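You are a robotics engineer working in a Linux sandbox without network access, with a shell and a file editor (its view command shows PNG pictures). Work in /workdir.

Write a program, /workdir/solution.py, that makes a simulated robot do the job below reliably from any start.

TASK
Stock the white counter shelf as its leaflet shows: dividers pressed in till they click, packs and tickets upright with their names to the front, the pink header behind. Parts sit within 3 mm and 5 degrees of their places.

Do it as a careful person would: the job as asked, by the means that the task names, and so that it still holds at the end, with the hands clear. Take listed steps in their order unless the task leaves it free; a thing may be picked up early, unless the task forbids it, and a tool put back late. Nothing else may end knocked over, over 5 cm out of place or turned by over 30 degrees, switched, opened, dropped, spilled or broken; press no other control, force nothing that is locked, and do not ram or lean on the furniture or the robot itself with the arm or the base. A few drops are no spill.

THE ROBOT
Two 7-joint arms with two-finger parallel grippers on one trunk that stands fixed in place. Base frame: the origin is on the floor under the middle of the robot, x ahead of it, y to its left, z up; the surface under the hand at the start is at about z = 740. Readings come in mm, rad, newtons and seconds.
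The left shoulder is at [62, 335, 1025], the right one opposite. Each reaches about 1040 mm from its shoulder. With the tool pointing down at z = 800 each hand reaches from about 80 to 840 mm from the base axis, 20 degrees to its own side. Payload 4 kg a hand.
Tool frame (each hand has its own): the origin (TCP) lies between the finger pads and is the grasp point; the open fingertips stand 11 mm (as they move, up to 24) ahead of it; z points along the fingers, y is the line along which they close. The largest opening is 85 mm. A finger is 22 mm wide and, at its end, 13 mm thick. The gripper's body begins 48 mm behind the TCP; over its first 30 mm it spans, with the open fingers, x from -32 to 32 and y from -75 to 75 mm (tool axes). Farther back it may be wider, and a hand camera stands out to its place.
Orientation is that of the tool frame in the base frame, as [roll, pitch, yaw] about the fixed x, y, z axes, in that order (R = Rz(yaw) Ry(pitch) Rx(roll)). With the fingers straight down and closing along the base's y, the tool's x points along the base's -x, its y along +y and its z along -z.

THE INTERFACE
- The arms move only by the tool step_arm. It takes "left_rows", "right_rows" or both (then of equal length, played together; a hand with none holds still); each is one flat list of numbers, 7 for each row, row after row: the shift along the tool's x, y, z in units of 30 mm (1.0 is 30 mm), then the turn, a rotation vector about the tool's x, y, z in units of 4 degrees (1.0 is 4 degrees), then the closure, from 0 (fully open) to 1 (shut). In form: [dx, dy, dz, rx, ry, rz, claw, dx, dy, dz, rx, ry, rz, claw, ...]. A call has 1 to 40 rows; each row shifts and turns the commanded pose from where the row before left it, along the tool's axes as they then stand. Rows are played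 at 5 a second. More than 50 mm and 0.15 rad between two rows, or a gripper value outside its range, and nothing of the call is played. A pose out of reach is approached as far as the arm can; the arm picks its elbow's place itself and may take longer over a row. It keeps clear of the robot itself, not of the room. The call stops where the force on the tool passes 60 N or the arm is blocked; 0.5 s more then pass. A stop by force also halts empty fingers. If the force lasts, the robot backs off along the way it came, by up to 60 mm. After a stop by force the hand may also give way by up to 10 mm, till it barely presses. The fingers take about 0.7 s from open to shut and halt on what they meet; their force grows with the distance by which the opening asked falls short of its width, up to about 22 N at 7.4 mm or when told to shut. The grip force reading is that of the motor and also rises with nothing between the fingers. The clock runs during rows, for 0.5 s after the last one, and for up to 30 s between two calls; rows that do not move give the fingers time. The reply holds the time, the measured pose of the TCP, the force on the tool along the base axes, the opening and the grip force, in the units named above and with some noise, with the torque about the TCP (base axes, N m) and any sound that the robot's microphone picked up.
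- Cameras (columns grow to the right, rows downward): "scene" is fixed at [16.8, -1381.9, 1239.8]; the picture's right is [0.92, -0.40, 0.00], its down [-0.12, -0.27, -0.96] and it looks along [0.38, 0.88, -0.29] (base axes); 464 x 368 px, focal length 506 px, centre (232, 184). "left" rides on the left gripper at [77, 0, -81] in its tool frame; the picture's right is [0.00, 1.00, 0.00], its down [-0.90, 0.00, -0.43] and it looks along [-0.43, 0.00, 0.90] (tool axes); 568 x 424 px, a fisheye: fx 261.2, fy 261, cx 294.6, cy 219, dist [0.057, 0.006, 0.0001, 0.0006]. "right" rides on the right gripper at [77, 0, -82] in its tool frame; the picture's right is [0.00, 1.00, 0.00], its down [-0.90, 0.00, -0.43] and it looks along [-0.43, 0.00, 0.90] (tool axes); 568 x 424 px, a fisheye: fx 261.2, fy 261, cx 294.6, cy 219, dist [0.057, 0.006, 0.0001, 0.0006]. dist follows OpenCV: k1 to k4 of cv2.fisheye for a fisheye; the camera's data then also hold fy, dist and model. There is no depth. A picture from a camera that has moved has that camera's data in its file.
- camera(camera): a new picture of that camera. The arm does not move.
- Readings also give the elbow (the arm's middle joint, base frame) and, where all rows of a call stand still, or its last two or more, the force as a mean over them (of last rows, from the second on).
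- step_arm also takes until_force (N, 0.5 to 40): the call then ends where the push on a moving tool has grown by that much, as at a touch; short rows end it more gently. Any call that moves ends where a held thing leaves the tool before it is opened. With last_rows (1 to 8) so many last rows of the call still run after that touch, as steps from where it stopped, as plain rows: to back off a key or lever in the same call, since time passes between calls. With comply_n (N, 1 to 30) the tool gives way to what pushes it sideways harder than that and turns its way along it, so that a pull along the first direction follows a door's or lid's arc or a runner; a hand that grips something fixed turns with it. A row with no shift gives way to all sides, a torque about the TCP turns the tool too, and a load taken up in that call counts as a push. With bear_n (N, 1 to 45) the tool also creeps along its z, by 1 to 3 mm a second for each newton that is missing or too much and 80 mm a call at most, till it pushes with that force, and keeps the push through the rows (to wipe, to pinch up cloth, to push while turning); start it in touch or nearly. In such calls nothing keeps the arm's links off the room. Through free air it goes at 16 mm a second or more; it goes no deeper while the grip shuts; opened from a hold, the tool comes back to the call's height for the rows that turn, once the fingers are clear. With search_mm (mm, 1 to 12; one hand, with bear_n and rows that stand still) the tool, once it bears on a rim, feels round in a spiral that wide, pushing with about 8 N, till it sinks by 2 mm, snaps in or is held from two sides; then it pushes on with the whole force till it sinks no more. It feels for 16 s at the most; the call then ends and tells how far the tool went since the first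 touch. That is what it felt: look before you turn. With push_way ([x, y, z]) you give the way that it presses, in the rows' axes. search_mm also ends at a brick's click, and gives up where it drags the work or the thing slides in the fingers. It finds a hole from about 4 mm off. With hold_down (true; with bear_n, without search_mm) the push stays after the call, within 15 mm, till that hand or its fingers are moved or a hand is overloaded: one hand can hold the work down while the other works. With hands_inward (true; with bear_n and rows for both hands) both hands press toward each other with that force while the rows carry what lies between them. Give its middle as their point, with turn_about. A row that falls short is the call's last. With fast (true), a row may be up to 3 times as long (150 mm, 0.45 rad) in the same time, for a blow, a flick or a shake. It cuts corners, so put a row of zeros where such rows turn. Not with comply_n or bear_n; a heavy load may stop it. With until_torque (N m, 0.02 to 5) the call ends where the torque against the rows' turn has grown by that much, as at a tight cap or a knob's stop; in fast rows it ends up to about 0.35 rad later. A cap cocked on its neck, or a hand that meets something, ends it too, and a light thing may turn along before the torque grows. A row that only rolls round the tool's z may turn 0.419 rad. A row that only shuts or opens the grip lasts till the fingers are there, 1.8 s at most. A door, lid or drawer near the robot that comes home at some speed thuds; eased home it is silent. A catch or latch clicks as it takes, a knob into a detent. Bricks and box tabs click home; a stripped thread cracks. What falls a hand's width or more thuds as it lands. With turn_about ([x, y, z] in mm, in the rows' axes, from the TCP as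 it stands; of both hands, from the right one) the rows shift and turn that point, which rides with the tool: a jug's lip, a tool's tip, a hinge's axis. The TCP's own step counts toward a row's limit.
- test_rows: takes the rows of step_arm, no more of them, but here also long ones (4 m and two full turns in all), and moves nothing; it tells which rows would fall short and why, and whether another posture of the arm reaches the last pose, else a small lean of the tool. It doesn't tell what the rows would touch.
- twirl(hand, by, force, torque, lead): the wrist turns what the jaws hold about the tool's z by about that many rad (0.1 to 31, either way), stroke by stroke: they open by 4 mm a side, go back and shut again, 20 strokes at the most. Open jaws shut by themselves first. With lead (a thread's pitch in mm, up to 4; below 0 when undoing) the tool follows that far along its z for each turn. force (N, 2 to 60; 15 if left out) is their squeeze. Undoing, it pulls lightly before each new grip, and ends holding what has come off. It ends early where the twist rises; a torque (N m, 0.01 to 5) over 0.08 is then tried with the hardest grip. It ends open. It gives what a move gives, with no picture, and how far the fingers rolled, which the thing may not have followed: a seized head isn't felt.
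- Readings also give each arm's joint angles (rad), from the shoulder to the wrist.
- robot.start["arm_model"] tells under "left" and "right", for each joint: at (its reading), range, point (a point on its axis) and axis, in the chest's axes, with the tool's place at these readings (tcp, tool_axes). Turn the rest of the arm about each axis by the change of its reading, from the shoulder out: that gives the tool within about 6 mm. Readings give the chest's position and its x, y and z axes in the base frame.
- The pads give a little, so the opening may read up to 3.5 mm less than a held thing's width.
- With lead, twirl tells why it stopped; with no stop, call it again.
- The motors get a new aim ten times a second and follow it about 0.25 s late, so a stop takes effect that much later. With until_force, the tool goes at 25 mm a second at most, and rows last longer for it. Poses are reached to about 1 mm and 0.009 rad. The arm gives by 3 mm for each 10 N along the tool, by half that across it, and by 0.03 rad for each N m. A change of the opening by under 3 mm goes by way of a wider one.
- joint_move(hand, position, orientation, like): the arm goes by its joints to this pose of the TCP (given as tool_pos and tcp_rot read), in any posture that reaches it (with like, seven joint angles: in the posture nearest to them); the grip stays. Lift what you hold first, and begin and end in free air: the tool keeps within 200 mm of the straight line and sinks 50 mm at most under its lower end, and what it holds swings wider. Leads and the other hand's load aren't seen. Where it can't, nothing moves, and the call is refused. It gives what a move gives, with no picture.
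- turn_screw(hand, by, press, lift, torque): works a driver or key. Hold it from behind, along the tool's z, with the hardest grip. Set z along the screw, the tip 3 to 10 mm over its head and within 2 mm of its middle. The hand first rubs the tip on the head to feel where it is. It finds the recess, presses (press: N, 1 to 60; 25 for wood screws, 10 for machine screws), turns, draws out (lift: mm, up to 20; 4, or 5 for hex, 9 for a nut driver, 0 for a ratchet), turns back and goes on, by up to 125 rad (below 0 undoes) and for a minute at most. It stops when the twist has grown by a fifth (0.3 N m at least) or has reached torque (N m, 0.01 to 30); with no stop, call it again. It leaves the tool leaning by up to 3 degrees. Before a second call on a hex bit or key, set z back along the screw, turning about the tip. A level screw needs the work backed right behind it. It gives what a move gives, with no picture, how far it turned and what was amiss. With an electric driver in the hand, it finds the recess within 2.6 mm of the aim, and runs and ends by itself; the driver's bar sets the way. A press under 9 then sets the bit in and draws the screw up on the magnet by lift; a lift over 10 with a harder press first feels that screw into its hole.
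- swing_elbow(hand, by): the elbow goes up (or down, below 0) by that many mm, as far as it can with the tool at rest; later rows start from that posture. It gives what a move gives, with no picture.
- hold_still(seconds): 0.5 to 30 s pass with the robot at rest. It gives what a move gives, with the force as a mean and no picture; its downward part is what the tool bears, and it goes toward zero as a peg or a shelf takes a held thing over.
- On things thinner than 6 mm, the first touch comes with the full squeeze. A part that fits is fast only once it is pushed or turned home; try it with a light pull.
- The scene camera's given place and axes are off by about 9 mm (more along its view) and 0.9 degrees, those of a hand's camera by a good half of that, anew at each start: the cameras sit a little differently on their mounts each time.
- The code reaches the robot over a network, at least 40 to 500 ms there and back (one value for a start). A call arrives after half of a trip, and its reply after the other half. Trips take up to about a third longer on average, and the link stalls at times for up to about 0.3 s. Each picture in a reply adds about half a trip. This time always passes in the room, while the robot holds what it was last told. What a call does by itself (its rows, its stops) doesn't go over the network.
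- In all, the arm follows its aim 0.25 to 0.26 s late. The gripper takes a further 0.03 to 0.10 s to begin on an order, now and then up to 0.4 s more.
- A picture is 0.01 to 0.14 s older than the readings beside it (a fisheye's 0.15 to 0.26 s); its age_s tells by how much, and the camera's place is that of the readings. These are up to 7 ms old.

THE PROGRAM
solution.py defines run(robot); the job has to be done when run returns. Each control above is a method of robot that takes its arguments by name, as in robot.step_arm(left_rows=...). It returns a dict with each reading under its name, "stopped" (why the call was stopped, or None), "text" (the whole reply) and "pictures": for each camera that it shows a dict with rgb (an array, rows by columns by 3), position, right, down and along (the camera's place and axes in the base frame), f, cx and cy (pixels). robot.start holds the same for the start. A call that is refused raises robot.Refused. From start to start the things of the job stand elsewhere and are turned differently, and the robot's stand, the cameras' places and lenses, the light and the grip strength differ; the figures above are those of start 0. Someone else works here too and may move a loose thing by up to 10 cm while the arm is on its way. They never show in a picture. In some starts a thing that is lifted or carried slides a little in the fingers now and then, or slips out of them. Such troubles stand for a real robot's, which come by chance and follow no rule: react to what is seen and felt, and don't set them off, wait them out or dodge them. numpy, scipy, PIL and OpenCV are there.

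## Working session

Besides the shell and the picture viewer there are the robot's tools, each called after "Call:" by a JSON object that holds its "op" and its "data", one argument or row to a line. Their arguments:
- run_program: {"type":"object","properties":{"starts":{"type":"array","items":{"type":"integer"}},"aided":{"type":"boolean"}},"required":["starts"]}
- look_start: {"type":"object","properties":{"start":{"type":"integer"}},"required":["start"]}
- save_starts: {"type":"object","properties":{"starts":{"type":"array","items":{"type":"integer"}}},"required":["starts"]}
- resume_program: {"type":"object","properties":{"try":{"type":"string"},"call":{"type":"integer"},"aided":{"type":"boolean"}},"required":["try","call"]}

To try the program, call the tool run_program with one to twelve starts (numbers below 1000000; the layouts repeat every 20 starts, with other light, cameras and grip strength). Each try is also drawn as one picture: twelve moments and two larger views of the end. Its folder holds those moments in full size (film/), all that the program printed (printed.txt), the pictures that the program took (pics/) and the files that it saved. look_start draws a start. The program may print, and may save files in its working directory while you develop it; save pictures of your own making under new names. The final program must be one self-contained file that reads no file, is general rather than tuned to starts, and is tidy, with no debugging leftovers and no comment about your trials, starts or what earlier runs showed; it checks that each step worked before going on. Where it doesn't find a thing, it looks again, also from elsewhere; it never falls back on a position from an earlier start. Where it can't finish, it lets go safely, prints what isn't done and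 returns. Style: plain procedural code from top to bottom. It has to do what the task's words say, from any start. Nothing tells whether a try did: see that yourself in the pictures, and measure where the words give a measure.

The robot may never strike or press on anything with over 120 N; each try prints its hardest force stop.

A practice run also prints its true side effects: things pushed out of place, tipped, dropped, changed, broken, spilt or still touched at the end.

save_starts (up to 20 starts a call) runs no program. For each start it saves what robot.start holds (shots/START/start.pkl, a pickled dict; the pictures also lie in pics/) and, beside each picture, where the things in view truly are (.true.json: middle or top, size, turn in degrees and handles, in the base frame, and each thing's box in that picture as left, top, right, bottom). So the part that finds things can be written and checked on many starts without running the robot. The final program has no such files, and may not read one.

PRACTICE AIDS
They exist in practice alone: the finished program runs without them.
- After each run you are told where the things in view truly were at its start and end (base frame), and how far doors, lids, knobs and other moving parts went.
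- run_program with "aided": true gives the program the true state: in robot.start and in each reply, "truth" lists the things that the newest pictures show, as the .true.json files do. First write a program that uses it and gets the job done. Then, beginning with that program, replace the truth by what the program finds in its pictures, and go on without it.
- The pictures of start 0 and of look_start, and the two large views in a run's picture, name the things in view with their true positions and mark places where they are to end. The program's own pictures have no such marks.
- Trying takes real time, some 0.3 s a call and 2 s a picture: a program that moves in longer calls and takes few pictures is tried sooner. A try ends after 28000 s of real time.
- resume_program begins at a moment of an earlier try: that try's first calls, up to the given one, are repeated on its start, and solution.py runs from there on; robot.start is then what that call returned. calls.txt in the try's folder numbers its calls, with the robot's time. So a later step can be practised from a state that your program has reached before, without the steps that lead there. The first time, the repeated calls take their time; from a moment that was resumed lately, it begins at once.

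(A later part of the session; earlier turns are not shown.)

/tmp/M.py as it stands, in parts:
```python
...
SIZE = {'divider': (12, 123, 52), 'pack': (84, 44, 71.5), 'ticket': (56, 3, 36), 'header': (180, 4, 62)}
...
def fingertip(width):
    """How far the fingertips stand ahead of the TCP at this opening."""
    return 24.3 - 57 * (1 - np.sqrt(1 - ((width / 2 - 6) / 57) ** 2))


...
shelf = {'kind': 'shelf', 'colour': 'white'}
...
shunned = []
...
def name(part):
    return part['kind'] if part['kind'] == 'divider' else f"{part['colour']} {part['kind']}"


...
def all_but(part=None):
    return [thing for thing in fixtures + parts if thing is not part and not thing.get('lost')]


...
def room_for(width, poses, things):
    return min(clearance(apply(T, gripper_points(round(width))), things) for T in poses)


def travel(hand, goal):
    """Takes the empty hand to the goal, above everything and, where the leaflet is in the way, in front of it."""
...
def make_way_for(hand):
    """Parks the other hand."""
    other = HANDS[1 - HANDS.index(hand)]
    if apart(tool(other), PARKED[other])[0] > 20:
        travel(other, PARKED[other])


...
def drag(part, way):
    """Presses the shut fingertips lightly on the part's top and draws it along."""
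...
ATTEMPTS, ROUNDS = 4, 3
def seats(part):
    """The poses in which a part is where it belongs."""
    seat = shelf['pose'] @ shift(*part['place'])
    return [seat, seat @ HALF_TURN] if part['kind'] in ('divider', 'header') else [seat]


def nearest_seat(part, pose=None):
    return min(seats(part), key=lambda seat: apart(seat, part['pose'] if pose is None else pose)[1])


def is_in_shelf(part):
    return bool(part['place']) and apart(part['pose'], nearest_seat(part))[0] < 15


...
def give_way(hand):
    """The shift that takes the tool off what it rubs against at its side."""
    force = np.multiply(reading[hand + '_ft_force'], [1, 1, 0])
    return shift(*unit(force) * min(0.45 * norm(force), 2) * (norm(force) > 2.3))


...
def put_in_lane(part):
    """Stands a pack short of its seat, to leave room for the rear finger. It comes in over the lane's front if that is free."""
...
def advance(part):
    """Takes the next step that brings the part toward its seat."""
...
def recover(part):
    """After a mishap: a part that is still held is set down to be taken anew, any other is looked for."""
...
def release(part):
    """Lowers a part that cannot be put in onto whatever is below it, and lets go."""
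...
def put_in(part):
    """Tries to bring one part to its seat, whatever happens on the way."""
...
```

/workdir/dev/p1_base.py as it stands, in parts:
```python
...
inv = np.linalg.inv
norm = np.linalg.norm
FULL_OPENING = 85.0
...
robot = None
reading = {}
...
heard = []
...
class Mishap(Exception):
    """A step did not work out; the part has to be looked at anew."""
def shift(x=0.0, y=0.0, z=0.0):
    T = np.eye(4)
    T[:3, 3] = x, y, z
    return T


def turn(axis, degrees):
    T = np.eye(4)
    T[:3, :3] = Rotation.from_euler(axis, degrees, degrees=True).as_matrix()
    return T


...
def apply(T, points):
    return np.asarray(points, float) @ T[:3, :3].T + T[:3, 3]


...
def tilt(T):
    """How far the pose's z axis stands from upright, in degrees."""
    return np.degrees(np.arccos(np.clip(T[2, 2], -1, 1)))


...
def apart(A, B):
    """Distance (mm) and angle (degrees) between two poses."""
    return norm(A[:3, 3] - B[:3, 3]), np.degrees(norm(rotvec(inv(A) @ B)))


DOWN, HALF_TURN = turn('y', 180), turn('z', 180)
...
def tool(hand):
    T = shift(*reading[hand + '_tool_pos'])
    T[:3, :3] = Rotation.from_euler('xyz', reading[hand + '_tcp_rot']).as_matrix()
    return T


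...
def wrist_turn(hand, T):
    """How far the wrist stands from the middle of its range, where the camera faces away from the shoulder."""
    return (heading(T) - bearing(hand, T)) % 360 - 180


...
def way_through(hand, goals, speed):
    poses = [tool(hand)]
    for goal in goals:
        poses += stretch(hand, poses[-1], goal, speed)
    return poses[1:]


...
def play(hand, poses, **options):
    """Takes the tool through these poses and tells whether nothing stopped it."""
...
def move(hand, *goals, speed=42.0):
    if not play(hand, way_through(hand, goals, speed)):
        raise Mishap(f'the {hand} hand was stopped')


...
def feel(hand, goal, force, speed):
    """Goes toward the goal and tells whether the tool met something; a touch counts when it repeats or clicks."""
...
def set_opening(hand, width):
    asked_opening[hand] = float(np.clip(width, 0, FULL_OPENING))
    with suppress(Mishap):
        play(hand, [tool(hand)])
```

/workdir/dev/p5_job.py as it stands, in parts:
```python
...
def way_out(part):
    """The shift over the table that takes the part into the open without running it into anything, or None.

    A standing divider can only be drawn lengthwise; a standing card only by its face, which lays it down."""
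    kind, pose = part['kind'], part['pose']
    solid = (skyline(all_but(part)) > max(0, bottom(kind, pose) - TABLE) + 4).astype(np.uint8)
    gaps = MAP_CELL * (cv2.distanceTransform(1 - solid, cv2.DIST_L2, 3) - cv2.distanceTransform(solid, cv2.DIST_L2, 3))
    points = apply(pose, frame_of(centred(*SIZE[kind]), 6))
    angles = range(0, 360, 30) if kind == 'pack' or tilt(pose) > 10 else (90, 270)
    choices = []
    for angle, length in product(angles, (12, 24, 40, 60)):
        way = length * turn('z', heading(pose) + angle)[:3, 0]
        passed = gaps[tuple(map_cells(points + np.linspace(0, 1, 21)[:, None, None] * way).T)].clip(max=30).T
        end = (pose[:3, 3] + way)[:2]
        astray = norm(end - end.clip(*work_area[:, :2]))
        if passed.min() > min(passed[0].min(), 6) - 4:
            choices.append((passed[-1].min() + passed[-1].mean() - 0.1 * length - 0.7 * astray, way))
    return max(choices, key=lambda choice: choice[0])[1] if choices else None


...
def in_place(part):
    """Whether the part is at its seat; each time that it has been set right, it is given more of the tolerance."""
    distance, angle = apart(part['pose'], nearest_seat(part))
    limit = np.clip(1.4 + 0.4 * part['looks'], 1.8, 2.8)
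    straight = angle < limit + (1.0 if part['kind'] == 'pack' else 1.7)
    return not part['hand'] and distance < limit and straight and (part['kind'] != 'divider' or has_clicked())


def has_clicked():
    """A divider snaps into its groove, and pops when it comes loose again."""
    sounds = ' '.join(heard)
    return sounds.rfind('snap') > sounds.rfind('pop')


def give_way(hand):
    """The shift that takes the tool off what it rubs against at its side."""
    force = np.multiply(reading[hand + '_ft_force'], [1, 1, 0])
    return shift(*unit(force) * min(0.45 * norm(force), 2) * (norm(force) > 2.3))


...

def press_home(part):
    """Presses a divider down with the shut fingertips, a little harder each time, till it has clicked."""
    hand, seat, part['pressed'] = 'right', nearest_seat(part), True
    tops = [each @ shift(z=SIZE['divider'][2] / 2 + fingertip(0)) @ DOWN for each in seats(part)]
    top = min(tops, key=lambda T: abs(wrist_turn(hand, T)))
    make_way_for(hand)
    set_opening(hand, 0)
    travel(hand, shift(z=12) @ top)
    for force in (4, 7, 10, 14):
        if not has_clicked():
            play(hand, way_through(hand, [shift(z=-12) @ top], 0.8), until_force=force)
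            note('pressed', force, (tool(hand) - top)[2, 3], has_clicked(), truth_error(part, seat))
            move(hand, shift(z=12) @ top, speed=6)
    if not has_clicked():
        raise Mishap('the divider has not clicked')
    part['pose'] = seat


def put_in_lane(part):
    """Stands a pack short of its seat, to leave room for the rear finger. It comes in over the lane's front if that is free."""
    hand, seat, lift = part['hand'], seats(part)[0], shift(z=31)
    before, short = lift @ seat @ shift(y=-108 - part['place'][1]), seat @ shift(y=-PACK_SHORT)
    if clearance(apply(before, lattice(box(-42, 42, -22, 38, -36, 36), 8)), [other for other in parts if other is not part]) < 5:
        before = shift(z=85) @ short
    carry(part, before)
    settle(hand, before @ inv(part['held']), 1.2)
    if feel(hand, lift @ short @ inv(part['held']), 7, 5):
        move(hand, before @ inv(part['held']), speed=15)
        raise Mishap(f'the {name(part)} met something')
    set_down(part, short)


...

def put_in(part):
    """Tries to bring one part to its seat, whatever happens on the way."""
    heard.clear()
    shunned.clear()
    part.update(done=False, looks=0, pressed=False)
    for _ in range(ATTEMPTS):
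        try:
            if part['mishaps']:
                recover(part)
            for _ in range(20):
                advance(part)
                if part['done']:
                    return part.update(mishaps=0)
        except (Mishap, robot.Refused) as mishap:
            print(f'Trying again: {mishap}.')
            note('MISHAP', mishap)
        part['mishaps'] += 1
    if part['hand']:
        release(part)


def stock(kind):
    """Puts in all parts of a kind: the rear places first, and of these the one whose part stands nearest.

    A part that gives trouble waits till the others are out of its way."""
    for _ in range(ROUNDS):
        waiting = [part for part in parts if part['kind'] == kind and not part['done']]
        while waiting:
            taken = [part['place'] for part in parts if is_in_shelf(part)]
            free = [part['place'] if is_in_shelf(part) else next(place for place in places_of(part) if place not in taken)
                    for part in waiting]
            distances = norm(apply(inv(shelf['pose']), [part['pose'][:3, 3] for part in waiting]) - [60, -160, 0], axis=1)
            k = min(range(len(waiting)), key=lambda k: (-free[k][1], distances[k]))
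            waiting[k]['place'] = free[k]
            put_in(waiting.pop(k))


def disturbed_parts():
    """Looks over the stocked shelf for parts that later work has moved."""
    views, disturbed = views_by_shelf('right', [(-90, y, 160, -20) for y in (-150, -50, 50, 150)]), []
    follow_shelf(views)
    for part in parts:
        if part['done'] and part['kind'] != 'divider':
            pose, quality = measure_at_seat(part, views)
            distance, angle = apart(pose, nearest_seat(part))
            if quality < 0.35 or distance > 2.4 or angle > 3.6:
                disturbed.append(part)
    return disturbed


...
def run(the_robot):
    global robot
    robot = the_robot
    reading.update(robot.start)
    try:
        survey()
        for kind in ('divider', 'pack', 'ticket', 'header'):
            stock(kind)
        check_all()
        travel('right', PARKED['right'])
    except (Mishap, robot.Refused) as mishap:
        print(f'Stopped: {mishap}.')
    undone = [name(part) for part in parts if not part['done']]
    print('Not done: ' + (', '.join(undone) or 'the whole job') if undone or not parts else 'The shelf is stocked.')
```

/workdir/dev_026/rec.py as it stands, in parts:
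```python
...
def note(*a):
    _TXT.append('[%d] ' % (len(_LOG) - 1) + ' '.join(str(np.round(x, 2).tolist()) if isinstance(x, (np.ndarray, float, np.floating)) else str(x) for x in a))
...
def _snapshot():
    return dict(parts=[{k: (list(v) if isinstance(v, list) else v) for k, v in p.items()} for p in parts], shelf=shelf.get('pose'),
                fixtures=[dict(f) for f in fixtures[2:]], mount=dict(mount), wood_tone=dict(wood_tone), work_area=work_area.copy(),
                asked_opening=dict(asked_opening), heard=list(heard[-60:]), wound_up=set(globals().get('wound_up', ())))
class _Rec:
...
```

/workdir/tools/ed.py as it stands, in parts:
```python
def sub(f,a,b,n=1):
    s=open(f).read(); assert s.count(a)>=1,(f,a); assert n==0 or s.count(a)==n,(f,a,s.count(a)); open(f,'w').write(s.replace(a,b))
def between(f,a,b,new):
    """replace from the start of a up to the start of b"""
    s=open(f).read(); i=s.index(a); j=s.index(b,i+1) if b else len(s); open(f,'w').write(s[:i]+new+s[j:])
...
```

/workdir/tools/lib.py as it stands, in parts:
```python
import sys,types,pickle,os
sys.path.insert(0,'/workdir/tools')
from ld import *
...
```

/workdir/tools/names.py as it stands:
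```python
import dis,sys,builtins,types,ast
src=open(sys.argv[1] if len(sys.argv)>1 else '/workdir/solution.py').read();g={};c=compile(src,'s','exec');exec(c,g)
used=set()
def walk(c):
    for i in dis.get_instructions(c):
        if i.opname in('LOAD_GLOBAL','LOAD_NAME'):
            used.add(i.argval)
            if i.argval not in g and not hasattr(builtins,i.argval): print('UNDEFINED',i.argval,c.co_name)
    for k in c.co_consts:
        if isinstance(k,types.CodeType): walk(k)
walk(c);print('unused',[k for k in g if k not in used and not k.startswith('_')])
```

```bash
cd /workdir/tools; export OMP_NUM_THREADS=1; cp -r ../dev ../dev_029; cat > /tmp/e.py <<'EOF'
import sys; sys.path.insert(0,'/workdir/tools')
from ed import *
between(p5,'def has_clicked(','def give_way(','''def sounds_at(part):
    return ' '.join(heard[part['begun']:])


def has_clicked(part):
    """A divider snaps into its groove, and pops when it comes loose again."""
    return sounds_at(part).rfind('snap') > sounds_at(part).rfind('pop')


def loose_dividers():
    """How many of the dividers that were put in have come loose since, by the sounds."""
    sounds = ' '.join(heard)
    return sum(part['kind'] == 'divider' and part['done'] for part in parts) + sounds.count('pop') - sounds.count('snap')


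''')
between(p5,'def press_home(','def put_in_lane(','''def press(divider, forces):
    """Presses a divider down with the shut fingertips, where the packs leave most room, and harder till it clicks."""
    hand, before = 'right', loose_dividers()
    tops = [seat @ shift(0, v, SIZE['divider'][2] / 2 + fingertip(0)) @ DOWN for seat in seats(divider) for v in (0, 30, -30)]
    top = max(tops, key=lambda T: min(room_for(0, [T], all_but(divider)), 2) - 0.04 * apart(T, tops[0])[0]
              - abs(wrist_turn(hand, T)) / 100)
    make_way_for(hand)
    set_opening(hand, 0)
    travel(hand, shift(z=12 + 26 * any(part['kind'] == 'pack' and part['done'] for part in parts)) @ top)
    for force in forces:
        if loose_dividers() >= before:
            play(hand, way_through(hand, [shift(z=-12) @ top], 0.8), until_force=force)
            note('pressed', force, (tool(hand) - top)[2, 3], loose_dividers(), (inv(shelf['pose']) @ top)[:2, 3], reading[hand + '_ft_force'])
            move(hand, shift(z=12) @ top, speed=6)


def press_home(part):
    part['pressed'] = True
    press(part, (4, 7, 10, 14))
    if not has_clicked(part):
        raise Mishap('the divider has not clicked')
    part['pose'] = nearest_seat(part)


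def press_again(part):
    """Work on a part may knock a divider loose; the dividers are then pressed, the nearest first, till it has clicked."""
    dividers = [other for other in parts if other['kind'] == 'divider' and other['done'] and other is not part]
    for divider in sorted(dividers, key=lambda other: apart(other['pose'], part['pose'])[0]):
        if 'pop' in sounds_at(part) and loose_dividers() > 0:
            with suppress(Mishap, robot.Refused):
                press(divider, (4, 7))


''')
s=open(p5).read().replace('has_clicked()','has_clicked(part)');open(p5,'w').write(s)
between(p5,'def put_in(part):','def stock(','''def put_in(part):
    """Tries to bring one part to its seat, whatever happens on the way."""
    shunned.clear()
    part.update(done=False, looks=0, pressed=False, begun=len(heard))
    for _ in range(ATTEMPTS):
        try:
            if part['mishaps']:
                recover(part)
            for _ in range(20):
                advance(part)
                if part['done']:
                    part['mishaps'] = 0
                    return press_again(part)
        except (Mishap, robot.Refused) as mishap:
            print(f'Trying again: {mishap}.')
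            note('MISHAP', mishap)
        part['mishaps'] += 1
    if part['hand']:
        release(part)
    press_again(part)


''')
sub(p5,'''    undone = [name(part) for part in parts if not part['done']]
''','''    undone = [name(part) for part in parts if not part['done']] + ['a divider that came loose'] * loose_dividers()
''')
sub(p5,'''    """Looks over the stocked shelf for parts that later work has moved."""
''','''    """Looks over the stocked shelf for parts that later work has moved."""
    set_opening('right', FULL_OPENING)
''')
sub(p5,'''    A standing divider can only be drawn lengthwise; a standing card only by its face, which lays it down."""
    kind, pose = part['kind'], part['pose']
''','''    A standing divider can only be drawn lengthwise; a standing card only by its face, which lays it down.
    A pack in its lane is first drawn a little to the front, to make room for the rear finger."""
    kind, pose = part['kind'], part['pose']
    if kind == 'pack' and is_in_shelf(part) and tilt(pose) < 5:
        way = (apply(seats(part)[0], [0, -9, 0]) - pose[:3, 3]) * [1, 1, 0]
        if norm(way) > 5:
            return way
''')
open('/workdir/dev/x17.py','w').write('''

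# dev: knock dividers loose with a pack
_K = {'n': 0}
_inspect = inspect
def inspect(part):
    if part['kind'] == 'pack' and 'seq' not in part:
        part['seq'] = _K['n']; _K['n'] += 1
        if part['seq'] in (1, 5, 7):
            side = -1 if part['place'][0] > 0 else 1
            pose = part['pose']
            note('PRACTICE KNOCK', name(part), part['place'])
            part['pose'] = pose @ shift(x=-10 * side)
            with suppress(Mishap):
                drag(part, pose[:3, 0] * side * 9)
            part['pose'] = pose
        if part['seq'] == 6:
            pose = part['pose']
            note('PRACTICE SKEW', name(part), part['place'])
            make_way_for('right'); set_opening('right', 0)
            T = pose @ shift(x=26) @ shift(0, -22, -18) @ turn('x', 18) @ turn('z', -90) @ DOWN @ shift(-11, 0, -fingertip(0))
            b = shift(*pose[:3, 1] * -7) @ T
            travel('right', shift(z=25) @ b); feel('right', b, 5, 5)
            feel('right', shift(*pose[:3, 1] * 10) @ T, 6, 1.5)
            move('right', b, shift(z=70) @ b, speed=15)
    _inspect(part)
_stock = stock
def stock(kind):
    if kind in ('divider', 'pack'):
        _stock(kind)
''')
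EOF
python /tmp/e.py; grep -n "has_clicked\|heard" ../dev/p*.py | cut -c1-170; sed -i "s/heard=list(heard\[-60:\])/heard=[h for h in heard if h]/" ../dev/rec.py; cd ..; ./build.sh dev/x17.py; python tools/names.py
```

```text
../dev/p1_base.py:24:heard = []
../dev/p1_base.py:196:    heard.append(str(reply.get('heard', '')))
../dev/p1_base.py:251:        if apart(before, tool(hand))[0] < 1.2 or 'snap' in heard[-1]:
../dev/p5_job.py:410:    return not part['hand'] and distance < limit and straight and (part['kind'] != 'divider' or has_clicked(part))
../dev/p5_job.py:414:    return ' '.join(heard[part['begun']:])
../dev/p5_job.py:417:def has_clicked(part):
../dev/p5_job.py:424:    sounds = ' '.join(heard)
../dev/p5_job.py:443:    if feel(hand, shift(z=rim + 3) @ middle, 4, 1.5) and not has_clicked(part):
../dev/p5_job.py:448:        if not has_clicked(part):
../dev/p5_job.py:454:        if kind == 'divider' and 2 < gap < 15 and not has_clicked(part):
../dev/p5_job.py:461:        if (gap < 7.5 or has_clicked(part)) if kind == 'divider' else lowest < gap < highest:
../dev/p5_job.py:496:    if not has_clicked(part):
../dev/p5_job.py:657:    part.update(done=False, looks=0, pressed=False, begun=len(heard))
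unused []
```

```bash
cd /workdir && ls && wc -l dev/p*.py && cat build.sh final.sh && cat dev/x17.py
```

```text
build.sh
dev
dev_015
dev_016
dev_017
dev_021
dev_022
dev_023
dev_024
dev_025
dev_026
dev_029
final.sh
pics
runs
shots
solution.py
start0
tools
view
    8 dev/p0_head.py
  259 dev/p1_base.py
  516 dev/p2_see.py
  156 dev/p3_room.py
  348 dev/p4_find.py
  728 dev/p5_job.py
 2015 total
#!/bin/sh
cd /workdir
cat dev/p1_base.py > solution.py; printf '\n\n' >> solution.py
cat dev/p2_see.py dev/p3_room.py dev/p4_find.py dev/p5_job.py $1 dev/rec.py >> solution.py
python -c "import ast;ast.parse(open('solution.py').read())"
#!/bin/sh
cd /workdir
{ cat dev/p0_head.py dev/p1_base.py; printf '\n\n'; cat dev/p2_see.py dev/p3_room.py dev/p4_find.py dev/p5_job.py; } | grep -v '^ *note(' > ${1:-solution.py}
python -c "import ast;ast.parse(open('${1:-solution.py}').read())"


# dev: knock dividers loose with a pack
_K = {'n': 0}
_inspect = inspect
def inspect(part):
    if part['kind'] == 'pack' and 'seq' not in part:
        part['seq'] = _K['n']; _K['n'] += 1
        if part['seq'] in (1, 5, 7):
            side = -1 if part['place'][0] > 0 else 1
            pose = part['pose']
            note('PRACTICE KNOCK', name(part), part['place'])
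            part['pose'] = pose @ shift(x=-10 * side)
            with suppress(Mishap):
                drag(part, pose[:3, 0] * side * 9)
            part['pose'] = pose
        if part['seq'] == 6:
            pose = part['pose']
            note('PRACTICE SKEW', name(part), part['place'])
            make_way_for('right'); set_opening('right', 0)
            T = pose @ shift(x=26) @ shift(0, -22, -18) @ turn('x', 18) @ turn('z', -90) @ DOWN @ shift(-11, 0, -fingertip(0))
            b = shift(*pose[:3, 1] * -7) @ T
            travel('right', shift(z=25) @ b); feel('right', b, 5, 5)
            feel('right', shift(*pose[:3, 1] * 10) @ T, 6, 1.5)
            move('right', b, shift(z=70) @ b, speed=15)
    _inspect(part)
_stock = stock
def stock(kind):
    if kind in ('divider', 'pack'):
        _stock(kind)
```

```bash
cd /workdir && cat dev/p5_job.py | sed -n 1,520p
```

```text
# Gripping.

# For each kind: the turn that lays the fingers' line across the part, its width there, the room that the
# open fingers may leave, and places for the TCP in the part's frame with the tool's lean, the best first.
GRIPS = {'divider': (90, 3.0, (20, 11), [(0, 0, 22, 0), (0, 20, 22, 0), (0, -20, 22, 0), (0, 0, 22, 15), (0, 0, 22, -15)]),
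         'pack': (0, 43.5, (18, 10, 5), [(0, 0, 38, 0), (18, 0, 38, 0), (-18, 0, 38, 0), (0, 0, 38, 15), (0, 0, 38, -15)]),
         'ticket': (90, 56.0, (9,), [(0, -3.5, 18, 0), (0, -3.5, 27, 0), (0, -8, 18, 0)]),
         'header': (0, 4.0, (20, 9), [(0, 0, 24, 0), (0, 0, 38, 0)] + [(x, 0, z, 0) for x in (24, -24, 48, -48) for z in (24, 38)])}
# How far from its middle a fallen part may be taken so that there is room for the other hand.
ASIDE = {'divider': (40, 29, 50), 'pack': (26,), 'ticket': (0,), 'header': (50, 72)}
HOVER = {'divider': 40, 'pack': 36, 'ticket': 36, 'header': 44}


def upright_grips(kind, foot=False):
    """Ways to hold a part by its top or its foot. A grip has the tool's pose in the part's frame, and the reverse once it is held."""
    across, width, spares, points = GRIPS[kind]
    grips = []
    for (i, (x, y, z, lean)), (j, spare), half in product(enumerate(points), enumerate(spares), (0, 180)):
        T = turn('x', 180 * foot) @ shift(x, y, z) @ turn('z', across + half) @ DOWN @ turn('y', lean * (-1 if half else 1))
        grips.append({'pose': T, 'held': inv(T), 'width': width, 'opening': width + spare, 'slack': 0, 'cost': 0.3 * i + 0.15 * j})
    return grips


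def side_grips(kind, pose, offsets):
    """Ways to take a fallen part across its height, rather with the fingers level, to which the part then turns.

    At a thin part the fingertips go down to what it lies on."""
    up, width, grips = upward_axis(pose), SIZE[kind][2], []
    along, lean = np.cross(up, [0, 0, 1]), np.arctan2(pose[2, 2], pose[2, :3] @ up)
    thickness, length = abs(up) @ CORE[kind], abs(along) @ CORE[kind]
    for k, frame in enumerate([twist(np.r_[0, 0, 0, along * lean]), np.eye(4)]):
        level = (box_corners(kind, inv(frame)) @ up).min() - 1 if thickness < 10 else thickness / 2 - 20
        for (i, offset), spare, side, half in product(enumerate(offsets), (12, 6), (-1, 1), (-1, 1)):
            T = shift(*up * (level + fingertip(width + spare)) + along * side * offset * (length > 50))
            T[:3, :3] = np.c_[along * half, [0, 0, half], -up]
            grips.append({'pose': frame @ T, 'held': inv(T), 'width': width, 'opening': width + spare,
                          'slack': (4 + 14 * k * abs(lean)) * (thickness < 10), 'cost': 0.2 * i + 0.6 * (spare < 12) + 1.5 * k})
    return grips


def end_grips(pose):
    """Ways to take a ticket by its two ends with the fingers straight down, however far it leans."""
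    width, rest, grips = SIZE['ticket'][0], levelled(pose), []
    rest[2, 3] += bottom('ticket', pose) - bottom('ticket', rest)
    edge = apply(pose, lattice(box(0, 0, 0, 0, -18, 18), 2)) - [0, 0, width / 2 * abs(pose[2, 0])]
    level = max(edge[:, 2].min() - 2.5, edge[:, 2].max() - 16)
    edge = edge[edge[:, 2] > level, :2]
    for offset, half in product((0, 6, -6, 12, -12), (90, -90)):
        T = pointing_down(*edge.mean(0), level + fingertip(width + 9), np.degrees(np.arctan2(pose[1, 0], pose[0, 0])) + half) @ shift(offset)
        if abs(offset) < 7 + norm(edge[0] - edge[-1]) / 2 and abs(pose[2, 0]) < 0.35:
            grips.append({'pose': inv(pose) @ T, 'held': inv(T) @ rest, 'width': width, 'opening': width + 9,
                          'slack': 4, 'cost': abs(offset) / 20 - 2})
    return grips


def usable_grips(hand, part, pose, grips):
    """Those of the grips that this hand can reach and has room for with the part in this pose, each with a score."""
    kind, others, usable = part['kind'], all_but(part), []
    for grip in grips:
        T = pose @ grip['pose']
        if tilt(T) > 125 and reaches(hand, T, T @ shift(z=-HOVER[kind])):
            room = min(room_for(width, [T @ shift(z=-grip['slack'] - fingertip(width) + fingertip(grip['opening']))], others)
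                       for width in (grip['opening'], grip['width']))
            failures = sum(max(apart(T, blocked)) < 5 for blocked in part['blocked'])
            score = min(room, 4) + 0.02 * min(room, 30) + 5 - grip['cost'] - 0.002 * abs(wrist_turn(hand, T)) - 2 * failures
            if room > -2 and score > 0:
                usable.append({**grip, 'hand': hand, 'score': score})
    return usable


def next_grip(part, pose):
    """The best grip for the part's next step, with the goal, or None.

    The right hand takes an upright part for its seat; the left hand takes a fallen one, without a goal, to pass it over."""
    kind, choices = part['kind'], []
    if has_fallen(pose):
        choices = [(grip['score'], grip, None) for grip in usable_grips('left', part, pose, side_grips(kind, pose, ASIDE[kind]))]
    else:
        for grip, seat in product(usable_grips('right', part, pose, upright_grips(kind)), seats(part)):
            end = seat @ inv(grip['held'])
            if reaches('right', end, shift(z=30) @ end):
                choices.append((grip['score'] - 0.002 * abs(wrist_turn('right', end)) - 0.003 * apart(pose, seat)[1], grip, seat))
    return max(choices, key=lambda choice: choice[0])[1:] if choices else None


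def best_fit(part, views, guesses, give, within=4, about=None):
    """The best of the fine fits from several guesses; the first has a small lead."""
    fits = [fit_part(part, views, guess, give, all_but(part), within, about) for guess in guesses]
    note('fits', np.array([f[1] for f in fits]))
    return max(fits, key=lambda fit: fit[1] + 0.08 * (fit is fits[0]))


def look_before_grip(hand, part, grip):
    """Brings the open hand just over the part and measures where it is now."""
    kind = part['kind']
    make_way_for(hand)
    set_opening(hand, grip['opening'])
    for _ in range(3):
        before = part['pose']
        travel(hand, before @ grip['pose'] @ shift(z=-HOVER[kind]))
        views, across = [look(hand)], (before @ grip['pose'])[:2, 0 if kind == 'ticket' else 1]
        guesses = [shift(*across * step) @ before for step in (0, 3, -3)]
        if in_the_way(views[0], box_corners(kind, before), all_but(part)).mean() > 0.8:
            pose, quality = before, 1
        elif kind == 'pack':
            pose, quality = fit_part(part, views, before, ON_THE_LEVEL, all_but(part))
        elif kind == 'header' and not has_fallen(before):
            pose, quality = best_fit(part, views, guesses, [0.7, 5, 0, 0, 0, 0.05], about=before)
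        else:
            pose, quality = best_fit(part, views, guesses, ON_THE_LEVEL)
            if kind == 'ticket' and tilt(pose) < 10:
                pose = fit_card(part, views, pose)[0]
        note('hover', name(part), (inv(before) @ pose)[:3, 3], heading(inv(before) @ pose), quality, truth_error(part, pose))
        agrees = max(apart(pose, before)) < 3.5
        if quality < (0.3 if agrees else 0.5):
            raise Mishap(f'the {name(part)} is not where it was')
        part['pose'] = pose
        if agrees:
            return


def holds(hand, width):
    return max(0.5 * width, width - 5) < opening(hand) < width + 4


def check_held(part):
    part['pose'] = tool(part['hand']) @ part['held']
    if not holds(part['hand'], part['width']):
        raise Mishap(f'the {name(part)} is not in the fingers')


def close_on(hand, part, grip):
    """Goes the last way to the grip and shuts the fingers; gives the part's pose in the tool frame."""
    T = part['pose'] @ grip['pose']
    if not feel(hand, T, 5, 2 if grip['slack'] else 4):
        settle(hand, T)
    elif apart(tool(hand), T)[0] > grip['slack'] + 1:
        part['blocked'].append(T)
        raise Mishap(f'the fingers met something at the {name(part)}')
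    set_opening(hand, 0)
    off = inv(tool(hand)) @ T
    note('closed', name(part), hand, off[:3, 3], opening(hand), reading[hand + '_ft_force'])
    if not holds(hand, grip['width']):
        part['blocked'].append(T)
        set_opening(hand, min(opening(hand) + 9, grip['opening']))
        raise Mishap(f'the fingers missed the {name(part)}')
    return twist([off[0, 3], 0, off[2, 3], 0, rotvec(off)[1], 0]) @ grip['held']


def pick_up(part, grip, goal):
    hand = grip['hand']
    look_before_grip(hand, part, grip)
    part.update(held=close_on(hand, part, grip), hand=hand, goal=goal, width=grip['width'],
                sure=tilt(part['pose']) < 0.5, pressed=False, blocked=[])
    check_held(part)


def carry(part, goal):
    move(part['hand'], *route(part, goal), speed=30)
    check_held(part)


def let_go(part):
    """Opens the fingers a little and draws them back off the part."""
    check_held(part)
    hand, part['hand'] = part['hand'], None
    set_opening(hand, part['width'] + (4.5 if part['kind'] == 'pack' else 9))
    move(hand, tool(hand) @ shift(z=-38), speed=6)


def set_down(part, pose):
    """Lowers the part until it stands; it may have slid up or down in the fingers on its way."""
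    hand, aim = part['hand'], pose @ inv(part['held'])
    if not feel(hand, shift(z=13) @ aim, 5, 3):
        settle(hand, shift(z=13) @ aim, 0.6)
    touched = feel(hand, shift(z=-7) @ aim, 3, 1) or feel(hand, shift(z=-24) @ aim, 3, 1)
    gap = tool(hand)[2, 3] - aim[2, 3]
    note('set down', touched, (inv(pose) @ tool(hand) @ part['held'])[:3, 3], truth_error(part, pose))
    if not touched or gap > 22:
        raise Mishap(f'the {name(part)} does not stand where it should')
    part.update(held=inv(tool(hand)) @ shift(z=-gap) @ tool(hand) @ part['held'], sure=part['sure'] and gap > -7)
    let_go(part)


def free_poses(part, hands):
    """Poses in which these hands can leave the part on the bare table for the next hand; near and roomy ones first.

    A pack that stands on its head is left so far aslant that it lies down."""
    kind, heights, found = part['kind'], skyline(all_but(part)), []
    spots = lattice(work_area, 10)
    handy = {hand: abs(norm((spots - SHOULDER[hand])[:, :2], axis=1) - 490) < 190 for hand in HANDS}
    spots = spots[handy['left' if tilt(part['pose']) > 45 else 'right'] & np.any([handy[hand] for hand in hands], 0)]
    for spot in shunned:
        spots = spots[norm(spots[:, :2] - spot, axis=1) > 40]
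    level = shift(*-part['pose'][:3, 3]) @ levelled(part['pose'])
    edge = level[:, abs(level[2, :2]).argmin()]
    square = (heading(shelf['pose']) - np.degrees(np.arctan2(edge[1], edge[0])) + 15) % 30 - 15
    for angle, margin, lean in product(np.arange(-90, 91, 30) + square, (32, 14, 8), (42, -42) if on_its_head(level) else [0]):
        rest = turn('z', angle) @ level @ turn('x', lean)
        rest = shift(z=-bottom(kind, rest)) @ rest
        free = spots[beneath(heights, box_corners(kind, rest), margin + abs(lean) / 3)[tuple(map_cells(spots).T)] < 1]
        costs = norm(free - part['pose'][:3, 3], axis=1) + 0.3 * abs(angle) + 5000 / margin
        found += [(cost, spot, rest) for cost, spot in zip(costs, free)]
    found.sort(key=lambda item: item[0])
    return [shift(*spot) @ rest for _, spot, rest in found[:1000:min(5, 1 + len(found) // 200)]]


def free_goal(part, grips):
    """One of these grips with a pose on the table that it can bring the part to, for a better grip there; or None."""
    for goal in free_poses(part, {grip['hand'] for grip in grips}) if grips else []:
        for grip in grips:
            T = goal @ inv(grip['held'])
            reached = reaches(grip['hand'], T, shift(z=40) @ T, T @ shift(z=-40), shift(z=40) @ levelled(goal) @ inv(grip['held']))
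            wrist_to_spare = abs(wrist_turn(grip['hand'], T)) < tilt(T) - 20
            if reached and wrist_to_spare and room_for(grip['opening'], [shift(z=7) @ T], all_but(part)) > 0:
                if on_its_head(goal) or next_grip(part, goal):
                    return grip, goal
                break
    return None


def choose_free_goal(part):
    """Gives the held part a goal on the table, from where it can be taken anew."""
    choice = free_goal(part, [{'hand': part['hand'], 'held': part['held'], 'opening': part['width'] + 9}])
    if not choice:
        raise Mishap(f'there is no room for the {name(part)}')
    part.update(goal=choice[1], sure=False)


def put_aside(part):
    """Sets the part down on the table; one that did not stand upright before is then looked at anew.

    A spot where that fails is not tried again for this part."""
    shunned.append(part['goal'][:2, 3])
    carry(part, shift(z=25) @ levelled(part['goal']))
    set_down(part, part['goal'])
    shunned.pop()
    if not part['sure']:
        find_again(part)


def drag(part, way):
    """Presses the shut fingertips lightly on the part's top and draws it along."""
    middle = part['pose'][:2, 3]
    points = apply(part['pose'], np.concatenate([lattice(b, 4) for b in BOXES[part['kind']]]))
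    height = points[norm(points[:, :2] - middle, axis=1) < 15, 2].max() + fingertip(0)
    choices = [(-1, None, None)]
    for hand, yaw in product(HANDS, range(0, 360, 45)):
        T = pointing_down(*middle, height, heading(shelf['pose']) + yaw)
        room = room_for(0, [shift(*fraction * way) @ T for fraction in (0, 0.5, 1)], all_but(part))
        if room > 0 and reaches(hand, T, shift(*way) @ T, shift(z=30) @ T):
            choices.append((min(room, 8) + 3 * (hand == 'right') + (yaw % 90 == 0) - abs(wrist_turn(hand, T)) / 160, hand, T))
    _, hand, top = max(choices, key=lambda choice: choice[0])
    if not hand:
        raise Mishap(f'no hand can get at the {name(part)}')
    make_way_for(hand)
    set_opening(hand, 0)
    travel(hand, shift(z=14) @ top)
    settle(hand, shift(z=14) @ top)
    if not feel(hand, shift(z=-10) @ top, 2.5, 2):
        raise Mishap(f'the {name(part)} is not where it was')
    start = tool(hand)
    take(robot.step_arm(**{hand + '_rows': rows_through(hand, way_through(hand, [shift(*way) @ start], 3))}, bear_n=3, comply_n=8))
    note('dragged', name(part), way, (start - top)[:3, 3], (tool(hand) - start)[:3, 3], reading[hand + '_ft_force'], truth_now(part))
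    move(hand, shift(z=25) @ tool(hand), speed=6)
    part['pose'] = shift(*way) @ part['pose']


def way_out(part):
    """The shift over the table that takes the part into the open without running it into anything, or None.

    A standing divider can only be drawn lengthwise; a standing card only by its face, which lays it down.
    A pack in its lane is first drawn a little to the front, to make room for the rear finger."""
    kind, pose = part['kind'], part['pose']
    if kind == 'pack' and is_in_shelf(part) and tilt(pose) < 5:
        way = (apply(seats(part)[0], [0, -9, 0]) - pose[:3, 3]) * [1, 1, 0]
        if norm(way) > 5:
            return way
    solid = (skyline(all_but(part)) > max(0, bottom(kind, pose) - TABLE) + 4).astype(np.uint8)
    gaps = MAP_CELL * (cv2.distanceTransform(1 - solid, cv2.DIST_L2, 3) - cv2.distanceTransform(solid, cv2.DIST_L2, 3))
    points = apply(pose, frame_of(centred(*SIZE[kind]), 6))
    angles = range(0, 360, 30) if kind == 'pack' or tilt(pose) > 10 else (90, 270)
    choices = []
    for angle, length in product(angles, (12, 24, 40, 60)):
        way = length * turn('z', heading(pose) + angle)[:3, 0]
        passed = gaps[tuple(map_cells(points + np.linspace(0, 1, 21)[:, None, None] * way).T)].clip(max=30).T
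        end = (pose[:3, 3] + way)[:2]
        astray = norm(end - end.clip(*work_area[:, :2]))
        if passed.min() > min(passed[0].min(), 6) - 4:
            choices.append((passed[-1].min() + passed[-1].mean() - 0.1 * length - 0.7 * astray, way))
    return max(choices, key=lambda choice: choice[0])[1] if choices else None


def take_hold(part):
    """Picks the part up for its next step or else for a better spot on the table; a hemmed-in part is first drawn out."""
    kind, pose = part['kind'], part['pose']
    direct = not (kind == 'ticket' and part['blocked']) if has_fallen(pose) else tilt(pose) < (0.5 if kind == 'pack' else 45)
    choice = next_grip(part, pose) if direct else None
    if not choice:
        offsets = sorted({0, ASIDE[kind][0] / 2, *ASIDE[kind]})
        grips = side_grips(kind, pose, offsets) if has_fallen(pose) else upright_grips(kind, foot=on_its_head(pose))
        grips += end_grips(pose) if kind == 'ticket' else []
        grips = [grip for hand in HANDS for grip in usable_grips(hand, part, pose, grips)]
        choice = free_goal(part, sorted(grips, key=lambda grip: -grip['score'])[:24])
    way = way_out(part) if not choice or len(part['blocked']) > 1 else None
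    if way is not None:
        part['blocked'].clear()
        drag(part, way)
        find_again(part)
    elif choice:
        pick_up(part, *choice)
    else:
        raise Mishap(f'no hand can take the {name(part)}')


def room_on_way(part, stops):
    """How near the hand and the part that it holds come to other things on the tool's way through these poses."""
    poses = way_through(part['hand'], stops, 25)
    load = np.array([apply(T @ part['held'], frame_of(centred(*SIZE[part['kind']]), 15)) for T in poses])
    return min(room_for(FULL_OPENING, poses, all_but(part)), clearance(load.reshape(-1, 3), all_but(part)))


def offer(part):
    """Holds the part out with the left hand, leaning toward the right one; gives the grip that this can take.

    The hand turns first and leans after that, lest it come in line with the forearm and the wrist flip over."""
    left = inv(part['held'])
    grips = sorted(upright_grips(part['kind']), key=lambda grip: grip['cost'] - min(apart(grip['pose'], left)[0], 58))
    grips = [grip for grip in grips if np.allclose(grip['pose'][:3, 3], grips[0]['pose'][:3, 3]) and grip['cost'] == grips[0]['cost']]
    pose = shift(max(420, shelf['pose'][0, 3] - 140), -20, TABLE + 110)
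    carry(part, shift(*(pose - part['pose'])[:2, 3], TABLE + 108 - bottom(part['kind'], part['pose'])) @ part['pose'])
    for height, azimuth in product((110, 150, 200), (0, -20, 20, -40, 40)):
        ways = apply(turn('z', azimuth), [[0, -1, -1], [0, 1, -1]])
        pose[2, 3], pose[:3, :3] = TABLE + height, Rotation.align_vectors(unit(ways), [left[:3, 2], [0, 0, -1]])[0].as_matrix()
        stops = shift(z=pose[2, 3] - part['pose'][2, 3]) @ tool('left'), straightened(pose @ left), pose @ left
        if not (reaches('left', *stops) and room_on_way(part, stops) > 10 and can_move('left', *stops)):
            continue
        for grip in sorted(grips, key=lambda grip: abs(wrist_turn('right', pose @ grip['pose']))):
            T = pose @ grip['pose']
            if room_for(FULL_OPENING, [T], all_but(part)) > 12 and reaches('right', T):
                move('left', *stops, speed=25)
                check_held(part)
                if can_move('right', T @ shift(z=-80), T):
                    note('meeting', pose[:3, 3], azimuth, grip['pose'][:3, 3], wrist_turn('left', stops[2]), wrist_turn('right', T))
                    return grip
    raise Mishap(f'the hands cannot pass the {name(part)}')


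def hand_over(part):
    """Passes a fallen part from the left hand to the right, which takes it by its top and turns it upright."""
    make_way_for('left')
    wound_up.add('left')
    grip = offer(part)
    set_opening('right', grip['opening'])
    clear = part['pose'] @ grip['pose'] @ shift(z=-80)
    travel('right', clear)
    wound_up.add('right')
    try:
        held = close_on('right', part, grip)
    except Mishap:
        set_opening('right', grip['opening'])
        move('right', clear, speed=15)
        raise
    set_opening('left', part['width'] + 12)
    part.update(hand='right', held=held, width=grip['width'])
    move('left', tool('left') @ shift(z=-80), speed=12)
    move('left', shift(0, 100, 40) @ straightened(tool('left')))
    make_way_for('right')
    check_held(part)
    move('right', straightened(tool('right')), speed=25)
    check_held(part)
    if part['kind'] == 'pack':
        choose_free_goal(part)
    else:
        part['goal'] = min(seats(part), key=lambda seat: max(140, abs(wrist_turn('right', seat @ inv(held)))))


# Stocking the shelf.

# How far above its seat a part may come to rest on a rim, and where round the seat the mouth is felt for.
RIM = {'divider': 17.0, 'ticket': 11.0, 'header': 16.0}
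FEELING = [(0, 0), (0, -1), (0, 1), (1.2, 0), (-1.2, 0), (0, 0), (0, 2), (0, -2), (2.4, 0), (-2.4, 0), (0, 3.2), (0, -3.2)]
PACK_SHORT = 6.0
# The tool's pose in a pack's frame when both fingertips push on its front.
PUSHING = shift(0, -22, -18) @ turn('x', 18) @ turn('z', -90) @ DOWN @ shift(-11, 0, -fingertip(26))
ATTEMPTS, ROUNDS = 4, 3


def seats(part):
    """The poses in which a part is where it belongs."""
    seat = shelf['pose'] @ shift(*part['place'])
    return [seat, seat @ HALF_TURN] if part['kind'] in ('divider', 'header') else [seat]


def nearest_seat(part, pose=None):
    return min(seats(part), key=lambda seat: apart(seat, part['pose'] if pose is None else pose)[1])


def is_in_shelf(part):
    return bool(part['place']) and apart(part['pose'], nearest_seat(part))[0] < 15


def in_place(part):
    """Whether the part is at its seat; each time that it has been set right, it is given more of the tolerance."""
    distance, angle = apart(part['pose'], nearest_seat(part))
    limit = np.clip(1.4 + 0.4 * part['looks'], 1.8, 2.8)
    straight = angle < limit + (1.0 if part['kind'] == 'pack' else 1.7)
    return not part['hand'] and distance < limit and straight and (part['kind'] != 'divider' or has_clicked(part))


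def sounds_at(part):
    return ' '.join(heard[part['begun']:])


def has_clicked(part):
    """A divider snaps into its groove, and pops when it comes loose again."""
    return sounds_at(part).rfind('snap') > sounds_at(part).rfind('pop')


def loose_dividers():
    """How many of the dividers that were put in have come loose since, by the sounds."""
    sounds = ' '.join(heard)
    return sum(part['kind'] == 'divider' and part['done'] for part in parts) + sounds.count('pop') - sounds.count('snap')


def give_way(hand):
    """The shift that takes the tool off what it rubs against at its side."""
    force = np.multiply(reading[hand + '_ft_force'], [1, 1, 0])
    return shift(*unit(force) * min(0.45 * norm(force), 2) * (norm(force) > 2.3))


def put_in_slot(part):
    """Lowers a divider, ticket or header into its groove or slot, feeling for the mouth."""
    kind, hand, seat = part['kind'], part['hand'], nearest_seat(part, part['goal'])
    back, right = shelf['pose'][:3, 1], shelf['pose'][:3, 0]
    middle, rim = shift(*0.5 * back * (kind == 'ticket')) @ seat @ inv(part['held']), RIM[kind]
    carry(part, shift(z=rim + 19) @ shift(*-8 * back * (kind == 'divider')) @ seat)
    settle(hand, shift(z=rim + 19) @ middle)
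    middle = give_way(hand) @ middle
    settle(hand, shift(z=rim + 19) @ middle)
    if feel(hand, shift(z=rim + 3) @ middle, 4, 1.5) and not has_clicked(part):
        rim = max(rim, (tool(hand) - middle)[2, 3])
        move(hand, shift(z=4) @ tool(hand), speed=6)
    for du, dv in FEELING[:None if kind == 'header' else 6]:
        middle = give_way(hand) @ middle
        if not has_clicked(part):
            aim = shift(*du * right + dv * back) @ middle
            settle(hand, shift(z=rim + 3) @ aim, 0.6)
            feel(hand, shift(z=-5) @ aim, 3.5, 0.8)
        gap = touched = (tool(hand) - middle)[2, 3]
        note('mouth', name(part), du, dv, gap, (inv(shelf['pose']) @ tool(hand) @ part['held'])[:3, 3] - part['place'], reading[hand + '_ft_force'], truth_error(part, seat))
        if kind == 'divider' and 2 < gap < 15 and not has_clicked(part):
            feel(hand, shift(z=-gap - 5) @ tool(hand), 8, 0.8)
        elif kind == 'ticket' and gap > 4:
            take(robot.step_arm(**{hand + '_rows': rows_through(hand, [tool(hand)] * 3)}, bear_n=4, search_mm=3))
        gap = (tool(hand) - middle)[2, 3]
        note('  then', gap, (inv(shelf['pose']) @ tool(hand) @ part['held'])[:3, 3] - part['place'], truth_error(part, seat))
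        lowest, highest = -2.8 - 3 * (touched > 4), max(RIM[kind] - 2.5, rim - RIM[kind] + 3, touched - 7)
        if (gap < 7.5 or has_clicked(part)) if kind == 'divider' else lowest < gap < highest:
            let_go(part)
            return part.update(pose=seat)
        if gap < 0:
            middle = shift(*2.5 * back * (1 if kind == 'ticket' else -1)) @ middle
        rim = np.clip(touched, rim, RIM[kind] + 19)
        move(hand, shift(z=rim + 4 - gap) @ tool(hand), speed=6)
        check_held(part)
    raise Mishap(f'the {name(part)} did not go in')


def awaits_press(part):
    distance, angle = apart(part['pose'], nearest_seat(part))
    return part['kind'] == 'divider' and not part['pressed'] and distance < 8 and angle < 5


def press(divider, forces):
    """Presses a divider down with the shut fingertips, where the packs leave most room, and harder till it clicks."""
    hand, before = 'right', loose_dividers()
    tops = [seat @ shift(0, v, SIZE['divider'][2] / 2 + fingertip(0)) @ DOWN for seat in seats(divider) for v in (0, 30, -30)]
    top = max(tops, key=lambda T: min(room_for(0, [T], all_but(divider)), 2) - 0.04 * apart(T, tops[0])[0]
              - abs(wrist_turn(hand, T)) / 100)
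    make_way_for(hand)
    set_opening(hand, 0)
    travel(hand, shift(z=12 + 26 * any(part['kind'] == 'pack' and part['done'] for part in parts)) @ top)
    for force in forces:
        if loose_dividers() >= before:
            play(hand, way_through(hand, [shift(z=-12) @ top], 0.8), until_force=force)
            note('pressed', force, (tool(hand) - top)[2, 3], loose_dividers(), (inv(shelf['pose']) @ top)[:2, 3], reading[hand + '_ft_force'])
            move(hand, shift(z=12) @ top, speed=6)


def press_home(part):
    part['pressed'] = True
    press(part, (4, 7, 10, 14))
    if not has_clicked(part):
        raise Mishap('the divider has not clicked')
    part['pose'] = nearest_seat(part)


def press_again(part):
    """Work on a part may knock a divider loose; the dividers are then pressed, the nearest first, till it has clicked."""
    dividers = [other for other in parts if other['kind'] == 'divider' and other['done'] and other is not part]
    for divider in sorted(dividers, key=lambda other: apart(other['pose'], part['pose'])[0]):
        if 'pop' in sounds_at(part) and loose_dividers() > 0:
            with suppress(Mishap, robot.Refused):
                press(divider, (4, 7))


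def put_in_lane(part):
    """Stands a pack short of its seat, to leave room for the rear finger. It comes in over the lane's front if that is free."""
    hand, seat, lift = part['hand'], seats(part)[0], shift(z=31)
    before, short = lift @ seat @ shift(y=-108 - part['place'][1]), seat @ shift(y=-PACK_SHORT)
    if clearance(apply(before, lattice(box(-42, 42, -22, 38, -36, 36), 8)), [other for other in parts if other is not part]) < 5:
        before = shift(z=85) @ short
    carry(part, before)
    settle(hand, before @ inv(part['held']), 1.2)
    if feel(hand, lift @ short @ inv(part['held']), 7, 5):
        move(hand, before @ inv(part['held']), speed=15)
        raise Mishap(f'the {name(part)} met something')
```

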